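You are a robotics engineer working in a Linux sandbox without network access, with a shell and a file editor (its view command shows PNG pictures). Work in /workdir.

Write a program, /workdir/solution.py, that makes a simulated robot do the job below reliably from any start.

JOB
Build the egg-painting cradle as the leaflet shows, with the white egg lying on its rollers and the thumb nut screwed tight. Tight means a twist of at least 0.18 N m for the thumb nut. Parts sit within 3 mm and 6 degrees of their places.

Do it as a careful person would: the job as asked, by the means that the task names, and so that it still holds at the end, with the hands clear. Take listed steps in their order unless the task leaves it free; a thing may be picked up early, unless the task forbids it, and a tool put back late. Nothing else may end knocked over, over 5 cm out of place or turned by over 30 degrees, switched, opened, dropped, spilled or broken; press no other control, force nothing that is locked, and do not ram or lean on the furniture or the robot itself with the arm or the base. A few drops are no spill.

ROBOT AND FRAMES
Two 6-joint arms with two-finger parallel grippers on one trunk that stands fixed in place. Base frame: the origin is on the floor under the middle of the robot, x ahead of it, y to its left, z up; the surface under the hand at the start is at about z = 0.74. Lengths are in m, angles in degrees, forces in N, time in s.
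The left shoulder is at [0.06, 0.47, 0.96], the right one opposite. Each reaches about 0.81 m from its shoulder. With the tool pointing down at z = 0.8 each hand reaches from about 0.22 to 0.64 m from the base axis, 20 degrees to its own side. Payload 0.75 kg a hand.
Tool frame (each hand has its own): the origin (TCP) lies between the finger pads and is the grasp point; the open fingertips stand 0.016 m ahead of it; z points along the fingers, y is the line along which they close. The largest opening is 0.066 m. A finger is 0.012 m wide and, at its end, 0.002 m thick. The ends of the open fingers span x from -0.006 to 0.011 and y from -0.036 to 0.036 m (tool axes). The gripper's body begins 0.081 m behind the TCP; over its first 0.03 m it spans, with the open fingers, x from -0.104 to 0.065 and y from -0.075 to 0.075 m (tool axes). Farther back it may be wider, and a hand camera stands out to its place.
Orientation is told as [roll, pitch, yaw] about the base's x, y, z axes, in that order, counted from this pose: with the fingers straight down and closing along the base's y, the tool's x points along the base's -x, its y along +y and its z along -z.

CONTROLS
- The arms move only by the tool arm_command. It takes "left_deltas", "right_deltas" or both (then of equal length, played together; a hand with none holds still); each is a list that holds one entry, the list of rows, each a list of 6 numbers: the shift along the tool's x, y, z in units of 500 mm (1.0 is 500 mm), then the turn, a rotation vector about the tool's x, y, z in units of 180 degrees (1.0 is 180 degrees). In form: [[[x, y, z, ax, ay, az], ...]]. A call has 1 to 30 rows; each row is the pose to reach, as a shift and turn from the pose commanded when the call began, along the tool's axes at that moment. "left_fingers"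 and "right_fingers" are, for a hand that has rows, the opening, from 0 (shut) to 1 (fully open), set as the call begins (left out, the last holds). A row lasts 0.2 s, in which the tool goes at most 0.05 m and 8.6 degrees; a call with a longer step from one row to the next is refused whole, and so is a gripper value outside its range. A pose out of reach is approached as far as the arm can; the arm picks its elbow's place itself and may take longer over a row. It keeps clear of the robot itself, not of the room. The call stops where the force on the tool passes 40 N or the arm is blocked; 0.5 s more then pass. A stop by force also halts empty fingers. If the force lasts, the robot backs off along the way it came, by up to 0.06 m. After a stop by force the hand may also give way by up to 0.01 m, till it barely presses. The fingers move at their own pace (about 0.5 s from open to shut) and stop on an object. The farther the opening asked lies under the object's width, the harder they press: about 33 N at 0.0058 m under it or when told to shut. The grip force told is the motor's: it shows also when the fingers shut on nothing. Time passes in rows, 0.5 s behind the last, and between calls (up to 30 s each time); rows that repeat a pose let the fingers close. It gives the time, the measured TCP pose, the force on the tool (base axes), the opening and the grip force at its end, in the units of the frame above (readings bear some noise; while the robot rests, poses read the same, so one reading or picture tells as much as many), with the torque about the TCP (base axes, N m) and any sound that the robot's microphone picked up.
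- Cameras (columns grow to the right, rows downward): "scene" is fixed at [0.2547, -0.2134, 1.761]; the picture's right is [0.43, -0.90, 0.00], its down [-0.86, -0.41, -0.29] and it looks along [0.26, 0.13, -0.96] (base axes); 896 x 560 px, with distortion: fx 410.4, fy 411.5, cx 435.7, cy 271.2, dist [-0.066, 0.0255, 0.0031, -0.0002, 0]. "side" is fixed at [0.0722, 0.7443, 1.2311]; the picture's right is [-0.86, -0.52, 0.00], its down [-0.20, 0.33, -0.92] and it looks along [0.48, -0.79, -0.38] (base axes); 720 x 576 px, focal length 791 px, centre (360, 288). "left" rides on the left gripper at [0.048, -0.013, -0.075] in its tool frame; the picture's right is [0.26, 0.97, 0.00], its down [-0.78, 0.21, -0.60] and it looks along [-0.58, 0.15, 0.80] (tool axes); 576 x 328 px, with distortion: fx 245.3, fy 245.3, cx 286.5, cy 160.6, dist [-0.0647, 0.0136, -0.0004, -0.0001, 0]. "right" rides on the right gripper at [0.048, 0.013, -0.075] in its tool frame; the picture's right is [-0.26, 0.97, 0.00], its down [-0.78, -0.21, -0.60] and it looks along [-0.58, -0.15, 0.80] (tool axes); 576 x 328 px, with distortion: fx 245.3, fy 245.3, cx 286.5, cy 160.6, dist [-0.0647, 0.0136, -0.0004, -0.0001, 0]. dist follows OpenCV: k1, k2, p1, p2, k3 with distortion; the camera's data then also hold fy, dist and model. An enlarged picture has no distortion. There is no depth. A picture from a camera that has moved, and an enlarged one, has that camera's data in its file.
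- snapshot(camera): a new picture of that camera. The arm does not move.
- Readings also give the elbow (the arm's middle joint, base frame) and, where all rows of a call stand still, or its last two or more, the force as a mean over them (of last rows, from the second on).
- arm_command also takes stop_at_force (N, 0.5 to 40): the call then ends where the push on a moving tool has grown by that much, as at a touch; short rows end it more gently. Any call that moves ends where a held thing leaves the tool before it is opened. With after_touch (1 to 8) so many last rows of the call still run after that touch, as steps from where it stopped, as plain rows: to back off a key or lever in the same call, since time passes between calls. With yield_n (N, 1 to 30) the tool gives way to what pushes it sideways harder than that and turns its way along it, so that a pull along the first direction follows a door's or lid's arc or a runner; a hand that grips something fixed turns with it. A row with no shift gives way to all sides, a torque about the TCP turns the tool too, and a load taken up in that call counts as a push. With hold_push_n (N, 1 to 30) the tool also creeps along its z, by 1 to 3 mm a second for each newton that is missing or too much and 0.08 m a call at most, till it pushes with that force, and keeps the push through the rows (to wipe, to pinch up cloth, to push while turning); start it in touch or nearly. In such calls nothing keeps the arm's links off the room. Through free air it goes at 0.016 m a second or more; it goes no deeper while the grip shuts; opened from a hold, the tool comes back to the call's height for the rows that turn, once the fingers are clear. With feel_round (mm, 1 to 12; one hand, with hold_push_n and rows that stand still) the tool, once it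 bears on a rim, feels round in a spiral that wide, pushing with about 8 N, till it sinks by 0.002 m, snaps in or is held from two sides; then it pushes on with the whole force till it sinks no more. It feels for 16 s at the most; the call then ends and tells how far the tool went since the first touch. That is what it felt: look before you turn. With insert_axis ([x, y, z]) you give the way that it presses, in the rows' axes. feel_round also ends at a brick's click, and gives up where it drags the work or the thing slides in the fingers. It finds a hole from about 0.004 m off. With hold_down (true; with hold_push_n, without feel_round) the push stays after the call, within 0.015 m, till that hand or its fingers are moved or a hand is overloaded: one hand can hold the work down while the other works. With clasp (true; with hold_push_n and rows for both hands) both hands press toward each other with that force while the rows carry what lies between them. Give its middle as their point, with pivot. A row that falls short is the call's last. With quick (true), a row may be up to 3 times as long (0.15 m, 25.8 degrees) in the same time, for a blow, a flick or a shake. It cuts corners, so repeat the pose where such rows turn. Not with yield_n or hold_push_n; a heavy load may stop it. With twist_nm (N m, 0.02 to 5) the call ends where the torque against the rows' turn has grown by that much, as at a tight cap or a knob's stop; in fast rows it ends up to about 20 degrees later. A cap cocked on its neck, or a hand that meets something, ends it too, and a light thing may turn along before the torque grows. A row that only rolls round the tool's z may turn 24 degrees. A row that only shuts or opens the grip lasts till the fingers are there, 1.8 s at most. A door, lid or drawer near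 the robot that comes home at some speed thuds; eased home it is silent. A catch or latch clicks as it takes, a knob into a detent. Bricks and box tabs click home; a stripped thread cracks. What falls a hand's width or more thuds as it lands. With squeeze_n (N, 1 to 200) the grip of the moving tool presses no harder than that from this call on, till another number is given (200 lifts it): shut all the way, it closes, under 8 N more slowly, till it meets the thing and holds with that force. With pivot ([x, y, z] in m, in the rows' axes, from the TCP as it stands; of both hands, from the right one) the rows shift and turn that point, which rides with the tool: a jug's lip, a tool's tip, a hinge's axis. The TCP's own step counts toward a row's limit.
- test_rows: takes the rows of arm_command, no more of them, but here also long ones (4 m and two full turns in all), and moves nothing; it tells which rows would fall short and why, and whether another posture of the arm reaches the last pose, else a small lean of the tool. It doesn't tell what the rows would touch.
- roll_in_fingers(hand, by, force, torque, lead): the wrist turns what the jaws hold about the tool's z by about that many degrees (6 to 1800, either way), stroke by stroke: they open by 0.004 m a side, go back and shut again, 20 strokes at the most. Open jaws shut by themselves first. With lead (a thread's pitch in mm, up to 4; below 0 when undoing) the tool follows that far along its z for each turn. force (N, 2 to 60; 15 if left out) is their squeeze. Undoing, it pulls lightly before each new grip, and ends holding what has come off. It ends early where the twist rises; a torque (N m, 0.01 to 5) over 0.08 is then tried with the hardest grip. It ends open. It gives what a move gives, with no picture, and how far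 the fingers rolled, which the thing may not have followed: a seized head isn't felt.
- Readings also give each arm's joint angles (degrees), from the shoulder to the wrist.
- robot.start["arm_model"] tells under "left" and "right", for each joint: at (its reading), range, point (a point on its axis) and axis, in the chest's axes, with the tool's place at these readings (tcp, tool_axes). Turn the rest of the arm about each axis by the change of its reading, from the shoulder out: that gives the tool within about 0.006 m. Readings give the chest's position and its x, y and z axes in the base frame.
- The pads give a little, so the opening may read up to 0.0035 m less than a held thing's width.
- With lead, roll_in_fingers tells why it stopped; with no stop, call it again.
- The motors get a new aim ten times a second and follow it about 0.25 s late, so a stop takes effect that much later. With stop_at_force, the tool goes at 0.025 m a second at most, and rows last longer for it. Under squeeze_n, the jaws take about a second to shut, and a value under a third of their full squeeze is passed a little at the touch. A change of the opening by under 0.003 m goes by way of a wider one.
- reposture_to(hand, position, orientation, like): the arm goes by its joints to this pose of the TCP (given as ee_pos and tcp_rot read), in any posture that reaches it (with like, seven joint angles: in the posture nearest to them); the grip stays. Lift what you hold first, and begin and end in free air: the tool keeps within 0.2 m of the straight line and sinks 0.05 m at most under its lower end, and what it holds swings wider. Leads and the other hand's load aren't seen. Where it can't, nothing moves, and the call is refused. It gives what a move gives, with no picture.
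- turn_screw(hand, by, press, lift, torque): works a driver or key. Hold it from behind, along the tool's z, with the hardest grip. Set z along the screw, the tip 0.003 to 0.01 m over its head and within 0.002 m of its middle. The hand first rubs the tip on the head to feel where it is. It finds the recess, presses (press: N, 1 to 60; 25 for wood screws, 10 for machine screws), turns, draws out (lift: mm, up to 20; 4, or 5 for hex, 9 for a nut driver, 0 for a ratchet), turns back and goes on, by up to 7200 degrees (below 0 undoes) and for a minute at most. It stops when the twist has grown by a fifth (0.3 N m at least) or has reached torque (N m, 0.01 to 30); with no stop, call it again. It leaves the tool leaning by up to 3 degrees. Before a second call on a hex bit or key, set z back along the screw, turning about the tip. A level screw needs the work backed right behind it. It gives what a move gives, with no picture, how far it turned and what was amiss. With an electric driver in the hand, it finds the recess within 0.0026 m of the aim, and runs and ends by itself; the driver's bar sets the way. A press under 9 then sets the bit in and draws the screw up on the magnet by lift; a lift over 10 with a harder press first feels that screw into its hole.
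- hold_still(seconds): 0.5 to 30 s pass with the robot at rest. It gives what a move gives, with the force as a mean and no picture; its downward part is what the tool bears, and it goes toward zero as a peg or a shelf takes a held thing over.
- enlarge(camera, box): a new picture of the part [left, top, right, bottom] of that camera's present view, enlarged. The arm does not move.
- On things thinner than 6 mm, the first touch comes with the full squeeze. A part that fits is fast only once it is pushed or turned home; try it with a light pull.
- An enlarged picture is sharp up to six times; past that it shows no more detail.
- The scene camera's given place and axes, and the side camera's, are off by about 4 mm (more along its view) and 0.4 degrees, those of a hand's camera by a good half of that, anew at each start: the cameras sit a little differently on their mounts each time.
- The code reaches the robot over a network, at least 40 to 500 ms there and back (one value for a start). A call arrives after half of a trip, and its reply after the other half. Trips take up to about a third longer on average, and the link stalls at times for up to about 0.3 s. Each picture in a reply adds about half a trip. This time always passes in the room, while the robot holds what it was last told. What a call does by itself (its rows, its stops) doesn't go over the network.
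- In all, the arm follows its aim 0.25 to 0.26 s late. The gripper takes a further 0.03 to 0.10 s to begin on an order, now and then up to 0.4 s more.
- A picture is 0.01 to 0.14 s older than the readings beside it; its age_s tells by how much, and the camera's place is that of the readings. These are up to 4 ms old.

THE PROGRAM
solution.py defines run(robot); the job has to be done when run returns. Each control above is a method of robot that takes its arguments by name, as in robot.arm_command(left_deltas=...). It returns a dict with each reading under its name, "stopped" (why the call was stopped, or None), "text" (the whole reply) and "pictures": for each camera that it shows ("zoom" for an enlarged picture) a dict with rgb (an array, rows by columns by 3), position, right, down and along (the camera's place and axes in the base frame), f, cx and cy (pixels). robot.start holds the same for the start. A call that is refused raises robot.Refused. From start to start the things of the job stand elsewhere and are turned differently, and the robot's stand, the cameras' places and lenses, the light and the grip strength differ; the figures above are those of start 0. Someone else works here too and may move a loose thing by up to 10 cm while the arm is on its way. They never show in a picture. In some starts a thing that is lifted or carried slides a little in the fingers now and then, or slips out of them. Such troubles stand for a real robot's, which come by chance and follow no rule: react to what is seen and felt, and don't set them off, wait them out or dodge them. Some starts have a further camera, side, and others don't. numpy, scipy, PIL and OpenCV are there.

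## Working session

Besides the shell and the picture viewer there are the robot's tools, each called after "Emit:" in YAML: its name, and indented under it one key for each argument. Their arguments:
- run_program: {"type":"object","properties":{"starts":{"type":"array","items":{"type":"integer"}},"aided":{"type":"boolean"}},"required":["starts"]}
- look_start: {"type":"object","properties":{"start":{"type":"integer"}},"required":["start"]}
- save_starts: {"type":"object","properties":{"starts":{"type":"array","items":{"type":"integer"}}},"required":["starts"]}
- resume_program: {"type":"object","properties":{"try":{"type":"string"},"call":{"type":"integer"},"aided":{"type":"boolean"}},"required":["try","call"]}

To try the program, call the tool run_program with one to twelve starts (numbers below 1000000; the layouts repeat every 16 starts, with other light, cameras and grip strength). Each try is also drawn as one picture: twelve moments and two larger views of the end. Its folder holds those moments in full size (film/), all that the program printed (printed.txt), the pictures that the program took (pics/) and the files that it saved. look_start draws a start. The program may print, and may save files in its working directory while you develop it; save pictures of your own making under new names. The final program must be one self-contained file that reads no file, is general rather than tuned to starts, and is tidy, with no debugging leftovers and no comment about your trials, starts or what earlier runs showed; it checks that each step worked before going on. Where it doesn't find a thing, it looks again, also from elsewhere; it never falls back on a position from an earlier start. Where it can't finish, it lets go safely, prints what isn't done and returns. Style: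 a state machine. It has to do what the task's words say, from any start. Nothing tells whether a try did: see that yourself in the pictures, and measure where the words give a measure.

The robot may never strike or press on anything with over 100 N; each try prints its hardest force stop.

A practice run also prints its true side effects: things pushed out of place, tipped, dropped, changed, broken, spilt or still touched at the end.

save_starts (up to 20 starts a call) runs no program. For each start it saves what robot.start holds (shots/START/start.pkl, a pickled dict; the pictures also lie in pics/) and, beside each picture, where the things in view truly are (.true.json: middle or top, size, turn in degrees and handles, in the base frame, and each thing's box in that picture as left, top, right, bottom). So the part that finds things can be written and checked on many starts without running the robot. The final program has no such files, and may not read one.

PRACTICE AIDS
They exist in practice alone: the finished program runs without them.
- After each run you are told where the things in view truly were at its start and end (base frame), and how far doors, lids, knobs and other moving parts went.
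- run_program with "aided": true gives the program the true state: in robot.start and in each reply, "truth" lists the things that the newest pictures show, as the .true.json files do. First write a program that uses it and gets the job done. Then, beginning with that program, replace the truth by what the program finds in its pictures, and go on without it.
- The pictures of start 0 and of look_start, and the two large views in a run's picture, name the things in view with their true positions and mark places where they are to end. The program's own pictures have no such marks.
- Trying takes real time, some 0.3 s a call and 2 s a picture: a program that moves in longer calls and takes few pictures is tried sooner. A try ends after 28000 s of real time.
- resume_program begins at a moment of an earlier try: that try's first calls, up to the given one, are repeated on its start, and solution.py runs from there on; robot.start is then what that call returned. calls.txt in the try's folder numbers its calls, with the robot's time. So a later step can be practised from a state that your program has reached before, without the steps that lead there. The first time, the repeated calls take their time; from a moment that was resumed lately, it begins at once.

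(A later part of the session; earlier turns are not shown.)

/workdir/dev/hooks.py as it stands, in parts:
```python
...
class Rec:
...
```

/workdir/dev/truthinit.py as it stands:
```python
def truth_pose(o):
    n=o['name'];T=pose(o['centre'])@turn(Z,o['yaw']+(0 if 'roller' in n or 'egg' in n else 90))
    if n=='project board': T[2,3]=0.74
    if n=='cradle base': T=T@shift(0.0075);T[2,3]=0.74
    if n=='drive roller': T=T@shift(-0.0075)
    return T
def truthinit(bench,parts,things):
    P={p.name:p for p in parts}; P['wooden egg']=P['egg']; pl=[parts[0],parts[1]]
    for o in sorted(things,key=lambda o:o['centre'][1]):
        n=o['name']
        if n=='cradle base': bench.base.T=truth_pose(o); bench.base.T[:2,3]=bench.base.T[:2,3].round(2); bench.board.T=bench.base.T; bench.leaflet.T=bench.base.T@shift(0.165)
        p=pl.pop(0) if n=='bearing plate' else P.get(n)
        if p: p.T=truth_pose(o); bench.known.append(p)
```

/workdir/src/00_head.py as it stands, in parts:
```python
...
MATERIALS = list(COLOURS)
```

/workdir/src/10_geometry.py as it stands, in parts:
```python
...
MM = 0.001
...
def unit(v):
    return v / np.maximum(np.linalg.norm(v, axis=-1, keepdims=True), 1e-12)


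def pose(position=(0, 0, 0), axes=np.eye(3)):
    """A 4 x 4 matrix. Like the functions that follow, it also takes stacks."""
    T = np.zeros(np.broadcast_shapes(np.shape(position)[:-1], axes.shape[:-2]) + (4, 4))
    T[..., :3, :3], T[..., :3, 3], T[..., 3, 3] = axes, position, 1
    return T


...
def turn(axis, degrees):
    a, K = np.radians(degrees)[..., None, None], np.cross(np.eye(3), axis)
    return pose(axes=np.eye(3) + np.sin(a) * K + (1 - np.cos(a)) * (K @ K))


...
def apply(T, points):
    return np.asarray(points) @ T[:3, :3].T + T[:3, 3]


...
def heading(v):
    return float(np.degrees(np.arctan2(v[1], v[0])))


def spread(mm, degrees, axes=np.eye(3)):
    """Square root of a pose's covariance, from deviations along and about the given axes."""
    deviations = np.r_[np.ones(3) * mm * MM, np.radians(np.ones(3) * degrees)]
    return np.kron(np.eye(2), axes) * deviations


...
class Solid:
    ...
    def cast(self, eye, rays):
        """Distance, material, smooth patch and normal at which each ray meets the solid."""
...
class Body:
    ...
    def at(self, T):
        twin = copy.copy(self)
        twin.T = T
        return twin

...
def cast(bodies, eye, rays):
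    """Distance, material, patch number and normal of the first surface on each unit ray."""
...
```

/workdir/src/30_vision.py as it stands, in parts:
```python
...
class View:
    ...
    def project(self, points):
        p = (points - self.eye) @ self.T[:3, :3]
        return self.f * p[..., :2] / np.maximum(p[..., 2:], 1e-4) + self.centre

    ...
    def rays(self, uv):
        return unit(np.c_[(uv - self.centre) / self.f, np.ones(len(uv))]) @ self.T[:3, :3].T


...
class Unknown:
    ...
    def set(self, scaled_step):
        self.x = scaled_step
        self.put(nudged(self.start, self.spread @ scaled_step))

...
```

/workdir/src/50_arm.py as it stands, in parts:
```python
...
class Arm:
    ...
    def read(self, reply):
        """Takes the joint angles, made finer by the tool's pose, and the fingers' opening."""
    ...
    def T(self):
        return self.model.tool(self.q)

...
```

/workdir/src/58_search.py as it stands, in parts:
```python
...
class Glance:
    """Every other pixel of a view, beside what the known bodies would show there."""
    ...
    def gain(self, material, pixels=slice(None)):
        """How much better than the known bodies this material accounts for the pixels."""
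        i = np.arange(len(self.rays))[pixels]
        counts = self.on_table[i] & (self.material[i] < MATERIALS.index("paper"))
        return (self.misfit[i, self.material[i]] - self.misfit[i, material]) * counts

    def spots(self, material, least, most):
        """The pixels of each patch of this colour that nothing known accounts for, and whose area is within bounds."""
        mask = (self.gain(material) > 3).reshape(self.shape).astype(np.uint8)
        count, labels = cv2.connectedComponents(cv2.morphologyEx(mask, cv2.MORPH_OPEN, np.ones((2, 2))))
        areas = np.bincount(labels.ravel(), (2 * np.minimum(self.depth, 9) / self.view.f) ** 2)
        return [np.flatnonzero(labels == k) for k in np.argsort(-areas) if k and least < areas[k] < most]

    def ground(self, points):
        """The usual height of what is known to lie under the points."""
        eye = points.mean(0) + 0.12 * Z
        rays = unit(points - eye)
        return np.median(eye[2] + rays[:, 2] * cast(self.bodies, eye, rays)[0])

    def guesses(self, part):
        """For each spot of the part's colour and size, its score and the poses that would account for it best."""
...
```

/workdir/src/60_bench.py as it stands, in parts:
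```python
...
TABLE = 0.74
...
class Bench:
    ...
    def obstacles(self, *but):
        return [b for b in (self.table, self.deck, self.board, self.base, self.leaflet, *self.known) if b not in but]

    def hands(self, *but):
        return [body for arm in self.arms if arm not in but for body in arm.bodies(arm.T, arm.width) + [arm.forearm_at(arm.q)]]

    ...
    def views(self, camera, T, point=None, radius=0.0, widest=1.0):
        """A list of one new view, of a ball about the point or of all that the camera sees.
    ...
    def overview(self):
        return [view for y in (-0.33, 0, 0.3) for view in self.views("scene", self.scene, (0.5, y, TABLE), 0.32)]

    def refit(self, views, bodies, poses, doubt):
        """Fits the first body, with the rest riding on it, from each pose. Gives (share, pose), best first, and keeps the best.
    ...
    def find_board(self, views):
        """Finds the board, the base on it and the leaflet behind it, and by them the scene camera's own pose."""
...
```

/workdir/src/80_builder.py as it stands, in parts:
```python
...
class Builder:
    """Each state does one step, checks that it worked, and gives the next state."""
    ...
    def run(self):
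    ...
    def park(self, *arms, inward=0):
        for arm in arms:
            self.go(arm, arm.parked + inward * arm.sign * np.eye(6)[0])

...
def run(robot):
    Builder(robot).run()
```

```bash
cd /workdir && grep -vE " move " /tmp/sim12/log.txt | cut -c1-260 | grep -E "STATE|found|TROUBLE|plan " | head -60
```

```text
0 0 STATE survey right plate cpu 2 wall 1
5 7 found [590.  -19.9 740. ] ('thumb nut', [487.0, -129.0, 754.0]) ('pen guide', [535.0, -179.0, 752.0]) ('egg', [318.0, 38.0, 762.0]) ('right plate', [640.0, 135.0, 777.0]) ('left plate', [640.0, 195.0, 777.0])
5 7 STATE calibrate right plate cpu 10 wall 9
45 93 STATE choose right plate cpu 20 wall 19
45 93 STATE locate right plate cpu 20 wall 19
53 99 STATE think right plate cpu 24 wall 24
53 99 plan 0.93 left [-38.  58.  61.  51.  34. 105.] w 8 [ 0.71  0.   -0.71] [-270.  170.   29.]
53 99 STATE approach right plate cpu 25 wall 24
59 108 STATE grip right plate cpu 27 wall 27
63 114 STATE carry right plate cpu 28 wall 27
77 143 STATE enter right plate cpu 33 wall 33
84 146 STATE lower right plate cpu 35 wall 35
91 149 STATE release right plate cpu 38 wall 38
100 154 STATE choose right plate cpu 41 wall 40
100 154 STATE locate right plate cpu 41 wall 40
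110 167 STATE think right plate cpu 45 wall 45
110 167 plan 1.49 right [ 72.  58.  58. -35.  31.  52.] w 8 [-0.64  0.   -0.77] [-15. -50.  43.]
110 167 STATE approach right plate cpu 45 wall 45
116 181 STATE grip right plate cpu 47 wall 47
120 187 STATE carry right plate cpu 47 wall 47
132 204 STATE enter right plate cpu 52 wall 52
142 218 STATE lower right plate cpu 56 wall 56
149 222 STATE release right plate cpu 58 wall 59
157 227 STATE choose right plate cpu 62 wall 63
157 227 STATE locate left plate cpu 62 wall 63
167 238 STATE think left plate cpu 67 wall 67
167 238 plan 1.77 left [ -34.   52.   82.  106.   30. -127.] w 8 [ 0.87  0.   -0.5 ] [-15.  50.  43.]
167 238 STATE approach left plate cpu 67 wall 67
172 246 STATE grip left plate cpu 68 wall 69
176 252 STATE carry left plate cpu 69 wall 69
188 264 STATE enter left plate cpu 73 wall 73
198 278 STATE lower left plate cpu 76 wall 76
205 283 STATE release left plate cpu 79 wall 80
213 287 STATE choose left plate cpu 82 wall 83
213 287 STATE look_around plain roller cpu 82 wall 83
244 326 TROUBLE it isn't to be found
244 326 STATE recover plain roller cpu 96 wall 97
244 326 STATE survey plain roller cpu 96 wall 97
247 326 found [590.  -19.9 740. ] ('thumb nut', [486.0, -125.0, 758.0]) ('pen guide', [535.0, -179.0, 752.0]) ('egg', [318.0, 38.0, 762.0])
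247 326 STATE choose plain roller cpu 102 wall 103
247 326 STATE look_around plain roller cpu 102 wall 103
273 356 TROUBLE it isn't to be found
273 356 STATE recover plain roller cpu 113 wall 114
273 356 STATE survey plain roller cpu 113 wall 114
278 360 found [590.  -19.9 740. ] ('thumb nut', [486.0, -125.0, 758.0]) ('pen guide', [535.0, -179.0, 752.0]) ('egg', [318.0, 38.0, 762.0])
278 360 STATE choose plain roller cpu 119 wall 120
278 360 STATE look_around plain roller cpu 119 wall 120
304 390 TROUBLE it isn't to be found
304 390 STATE recover plain roller cpu 130 wall 132
304 390 STATE survey plain roller cpu 130 wall 132
307 390 found [590.  -19.9 740. ] ('thumb nut', [486.0, -125.0, 758.0]) ('pen guide', [535.0, -179.0, 752.0]) ('egg', [318.0, 38.0, 762.0])
307 390 STATE choose plain roller cpu 137 wall 138
307 390 STATE look_around plain roller cpu 137 wall 138
333 419 TROUBLE it isn't to be found
333 419 STATE recover plain roller cpu 148 wall 150
333 419 STATE survey plain roller cpu 149 wall 150
338 424 found [590.  -19.9 740. ] ('thumb nut', [487.0, -129.0, 754.0]) ('pen guide', [535.0, -179.0, 752.0]) ('egg', [318.0, 38.0, 762.0])
338 424 STATE choose plain roller cpu 156 wall 158
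338 424 STATE look_around plain roller cpu 156 wall 158
364 453 TROUBLE it isn't to be found
```

```bash
cd /workdir && cat dev/survtest.py dev/fake.py; python3 - <<'E'
import pickle
th=pickle.load(open('/workdir/runs/018_start28/start.pkl','rb'))['truth']
for o in th: print(o['name'],o['centre'],o['yaw'],o.get('size'))
E
```

```text
exec(open('/workdir/dev/surv.py').read())
import time,warnings
warnings.simplefilter('error')
print(Rotation.align_vectors([[0.1,0,1]],[Z])[0].as_matrix()[:,2])
warnings.simplefilter('default')
for i in map(int,sys.argv[1:]):
    r=TileRobot(i); arms=[Arm(r,s) for s in('left','right')]
    for a in arms: a.read([l[3] for l in r.log if l[1]=='arm_command'][1])
    b=Bench(r,arms); parts=kit(); t=time.time(); v=b.overview(); b.find_board(v); b.find_parts(v,parts); dt=time.time()-t
    b2=Bench(r,arms); tp=kit(); truthinit(b2,tp,r.start['truth']); out=[]
    for p,q in zip(parts,tp):
        if p not in b.known: out.append('MISSING '+p.name); continue
        if q not in b2.known: out.append('?'); continue
        d,a=p.at(b2.board.T@inverse(b.board.T)@p.T).off(q.T); out.append('%.0f,%.0f/%.0f'%(np.linalg.norm(d[:2])*1e3,d[2]*1e3,a))
    print(i,'%.0fs'%dt,*out,flush=True)
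exec(open('/workdir/dev/lib.py').read())
class FakeRobot:
    def __init__(s,i): s.start=pickle.load(open(f'/workdir/shots/{i}/start.pkl','rb'))
def alltruth(i):
    th={}
    for f in glob.glob(f'/workdir/shots/{i}/pics/*.true.json'):
        for o in json.load(open(f))['things']: th[o['name']+str(o['centre'])]=o
    return list(th.values())
exec(open('/workdir/dev/truthinit.py').read())
bearing plate [0.64, 0.195, 0.777] -90.0 [0.008, 0.064, 0.058]
bearing plate [0.64, 0.135, 0.777] -90.0 [0.008, 0.064, 0.058]
plain roller [0.438, -0.253, 0.751] 169.0 [0.122, 0.022, 0.022]
drive roller [0.54, -0.35, 0.751] 20.0 [0.137, 0.022, 0.022]
wooden egg [0.318, 0.038, 0.762] -46.0 [0.058, 0.044, 0.044]
pen guide [0.535, -0.18, 0.751] -90.0 [0.024, 0.1, 0.01]
thumb nut [0.486, -0.128, 0.753] 135.0 [0.028, 0.028, 0.014]
egg-shaped soap [0.52, 0.64, 0.749] -170.0 [0.04, 0.054, 0.018]
cradle base [0.583, -0.02, 0.815] -90.0 [0.18, 0.125, 0.138]
project board [0.59, -0.02, 0.754] -90.0 [0.56, 0.24, 0.028]
```

```bash
cd /workdir && cat > /tmp/t1.py <<'E'
src=open('/workdir/dev/sim.py').read().split("run(W)")[0]
import sys; sys.argv=['x','12']; 
import os; os.environ['TAG']='x'
exec(src)
REC=Rec(W); REC.first=0
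B=Builder(REC)
B.park(*B.arms)
b=B.bench; views=b.overview(); b.find_board(views)
cv2.imwrite('/tmp/m.png',np.vstack([v.rgb for v in views[:2]])[...,::-1])
p=B.parts[3]
gl=[Glance(v,b.obstacles()+b.hands()) for v in views]
for g in gl:
    sp=g.spots(p.mark.material,0,1)
    print([ (len(s), ((2*g.depth[s]/g.view.f)**2).sum()/p.mark.radius**2) for s in sp])
    gs=g.guesses(p)
    for sc,poses in gs:
        print(sc,[(T[:3,3].round(3),round(heading(T[:3,0]))) for T in poses])
        print([(round(s,2),T[:3,3].round(3)) for s,T in b.refit(views,[p],poses,spread(3,6))])
E
OPENBLAS_NUM_THREADS=1 python3 /tmp/t1.py
```

```text
[(24, np.float64(1.7436540826232678))]
[(21, np.float64(1.841076839079246))]
[][ WARN:0@5.308] global loadsave.cpp:1063 imwrite_ Unsupported depth image for selected encoder is fallbacked to CV_8U.
```

View /tmp/m.png

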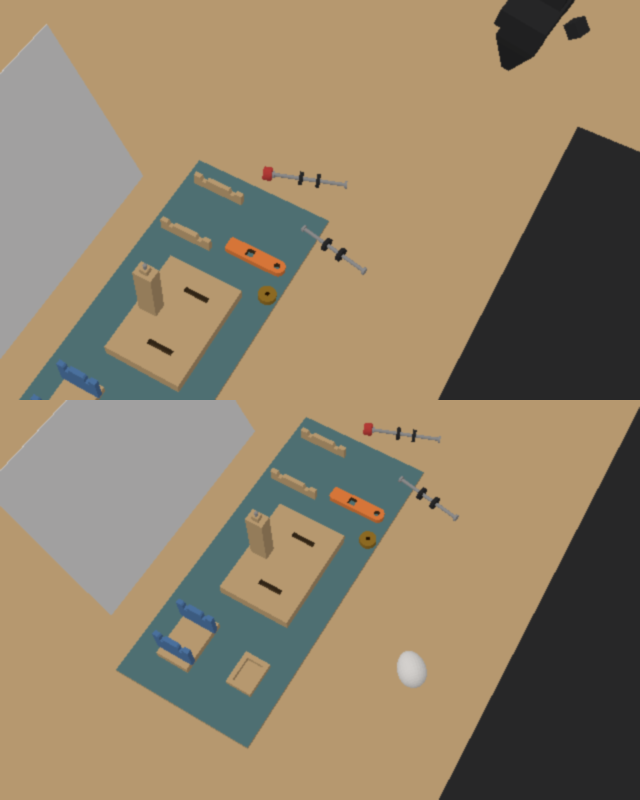

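```bash
cd /workdir && cat >> /tmp/t1.py <<'E'
self=gl[0]; part=p
eye, mark, found = self.view.eye, part.mark, []
for spot in self.spots(mark.material, 0.25 * mark.radius ** 2, 9 * mark.radius ** 2)[:5]:
    ray, scored = unit(self.rays[spot].mean(0)), []
    size = part.radius / self.depth[spot].mean()
    print(size, cv2.minEnclosingCircle(self.view.project(eye + self.rays[spot]).astype(np.float32))[1] , 1.2 * size * self.view.f)
    near = np.flatnonzero(self.rays @ ray > np.cos(2.2 * size))
    for rest in part.rests:
        corners, level = apply(rest, mark.corners - mark.centre), TABLE + 20 * MM
        for _ in range(3):
            centre = eye + ray * (level - corners[:, 2].min() - eye[2]) / ray[2]
            level = self.ground(centre + corners * [0.7, 0.7, 1])
        print(centre, level, apply(W.parts[3].T, mark.centre), heading(W.parts[3].T[:3,0]))
        for T in pose(centre) @ turn(Z, np.arange(0, 45, 1.5)) @ rest @ pose(-mark.centre):
            depth, material = cast([part.at(T)], eye, self.rays[near])[:2]
            seen = depth < self.depth[near] + 5 * MM
            print(round(heading(T[:3,0]),1), seen.sum(), self.gain(material[seen], near[seen]).sum().round(1), [ (MATERIALS[m], self.gain(material[seen], near[seen])[material[seen]==m].sum().round()) for m in set(material[seen])])
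E
OPENBLAS_NUM_THREADS=1 python3 /tmp/t1.py 2>&1 | sed 's/np.float[0-9]*//g'
```

```text
[ WARN:0@5.263] global loadsave.cpp:1063 imwrite_ Unsupported depth image for selected encoder is fallbacked to CV_8U.
[(24, (1.7436540826232678))]
[(21, (1.841076839079246))]
[]
0.04574864723115683 5.831051826477051 50.02046954990357
[ 0.59 -0.33  0.75] 0.7399999999999999 [ 0.6  -0.33  0.75] 20.0
0.0 142 -781.6 [('red', (152.0)), ('steel', (-588.0)), ('black', (-346.0))]
1.5 141 -750.3 [('red', (152.0)), ('steel', (-578.0)), ('black', (-324.0))]
3.0 137 -731.7 [('red', (153.0)), ('steel', (-560.0)), ('black', (-324.0))]
4.5 138 -715.2 [('red', (153.0)), ('steel', (-594.0)), ('black', (-274.0))]
6.0 136 -661.8 [('red', (134.0)), ('steel', (-577.0)), ('black', (-219.0))]
7.5 129 -590.9 [('red', (124.0)), ('steel', (-522.0)), ('black', (-193.0))]
9.0 136 -619.8 [('red', (124.0)), ('steel', (-541.0)), ('black', (-203.0))]
10.5 136 -557.2 [('red', (124.0)), ('steel', (-538.0)), ('black', (-143.0))]
12.0 133 -506.4 [('red', (124.0)), ('steel', (-504.0)), ('black', (-126.0))]
13.5 129 -421.0 [('red', (124.0)), ('steel', (-486.0)), ('black', (-59.0))]
15.0 129 -362.5 [('red', (124.0)), ('steel', (-419.0)), ('black', (-68.0))]
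16.5 128 -303.4 [('red', (124.0)), ('steel', (-372.0)), ('black', (-56.0))]
18.0 126 -155.0 [('red', (124.0)), ('steel', (-258.0)), ('black', (-22.0))]
19.5 128 66.6 [('red', (114.0)), ('steel', (-18.0)), ('black', (-29.0))]
21.0 126 264.0 [('red', (114.0)), ('steel', (169.0)), ('black', (-19.0))]
22.5 124 377.2 [('red', (118.0)), ('steel', (266.0)), ('black', (-7.0))]
24.0 125 227.9 [('red', (108.0)), ('steel', (153.0)), ('black', (-33.0))]
25.5 120 47.5 [('red', (109.0)), ('steel', (-22.0)), ('black', (-40.0))]
27.0 120 -48.0 [('red', (117.0)), ('steel', (-101.0)), ('black', (-64.0))]
28.5 123 -197.6 [('red', (117.0)), ('steel', (-221.0)), ('black', (-94.0))]
30.0 126 -254.7 [('red', (117.0)), ('steel', (-284.0)), ('black', (-88.0))]
31.5 127 -259.1 [('red', (117.0)), ('steel', (-259.0)), ('black', (-118.0))]
33.0 123 -324.4 [('red', (107.0)), ('steel', (-299.0)), ('black', (-132.0))]
34.5 133 -440.6 [('red', (116.0)), ('steel', (-410.0)), ('black', (-147.0))]
36.0 134 -495.8 [('red', (136.0)), ('steel', (-442.0)), ('black', (-189.0))]
37.5 134 -500.6 [('red', (136.0)), ('steel', (-464.0)), ('black', (-172.0))]
39.0 132 -528.7 [('red', (136.0)), ('steel', (-429.0)), ('black', (-236.0))]
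40.5 135 -580.1 [('red', (136.0)), ('steel', (-460.0)), ('black', (-256.0))]
42.0 130 -555.8 [('red', (136.0)), ('steel', (-447.0)), ('black', (-245.0))]
43.5 135 -644.5 [('red', (132.0)), ('steel', (-474.0)), ('black', (-302.0))]
```

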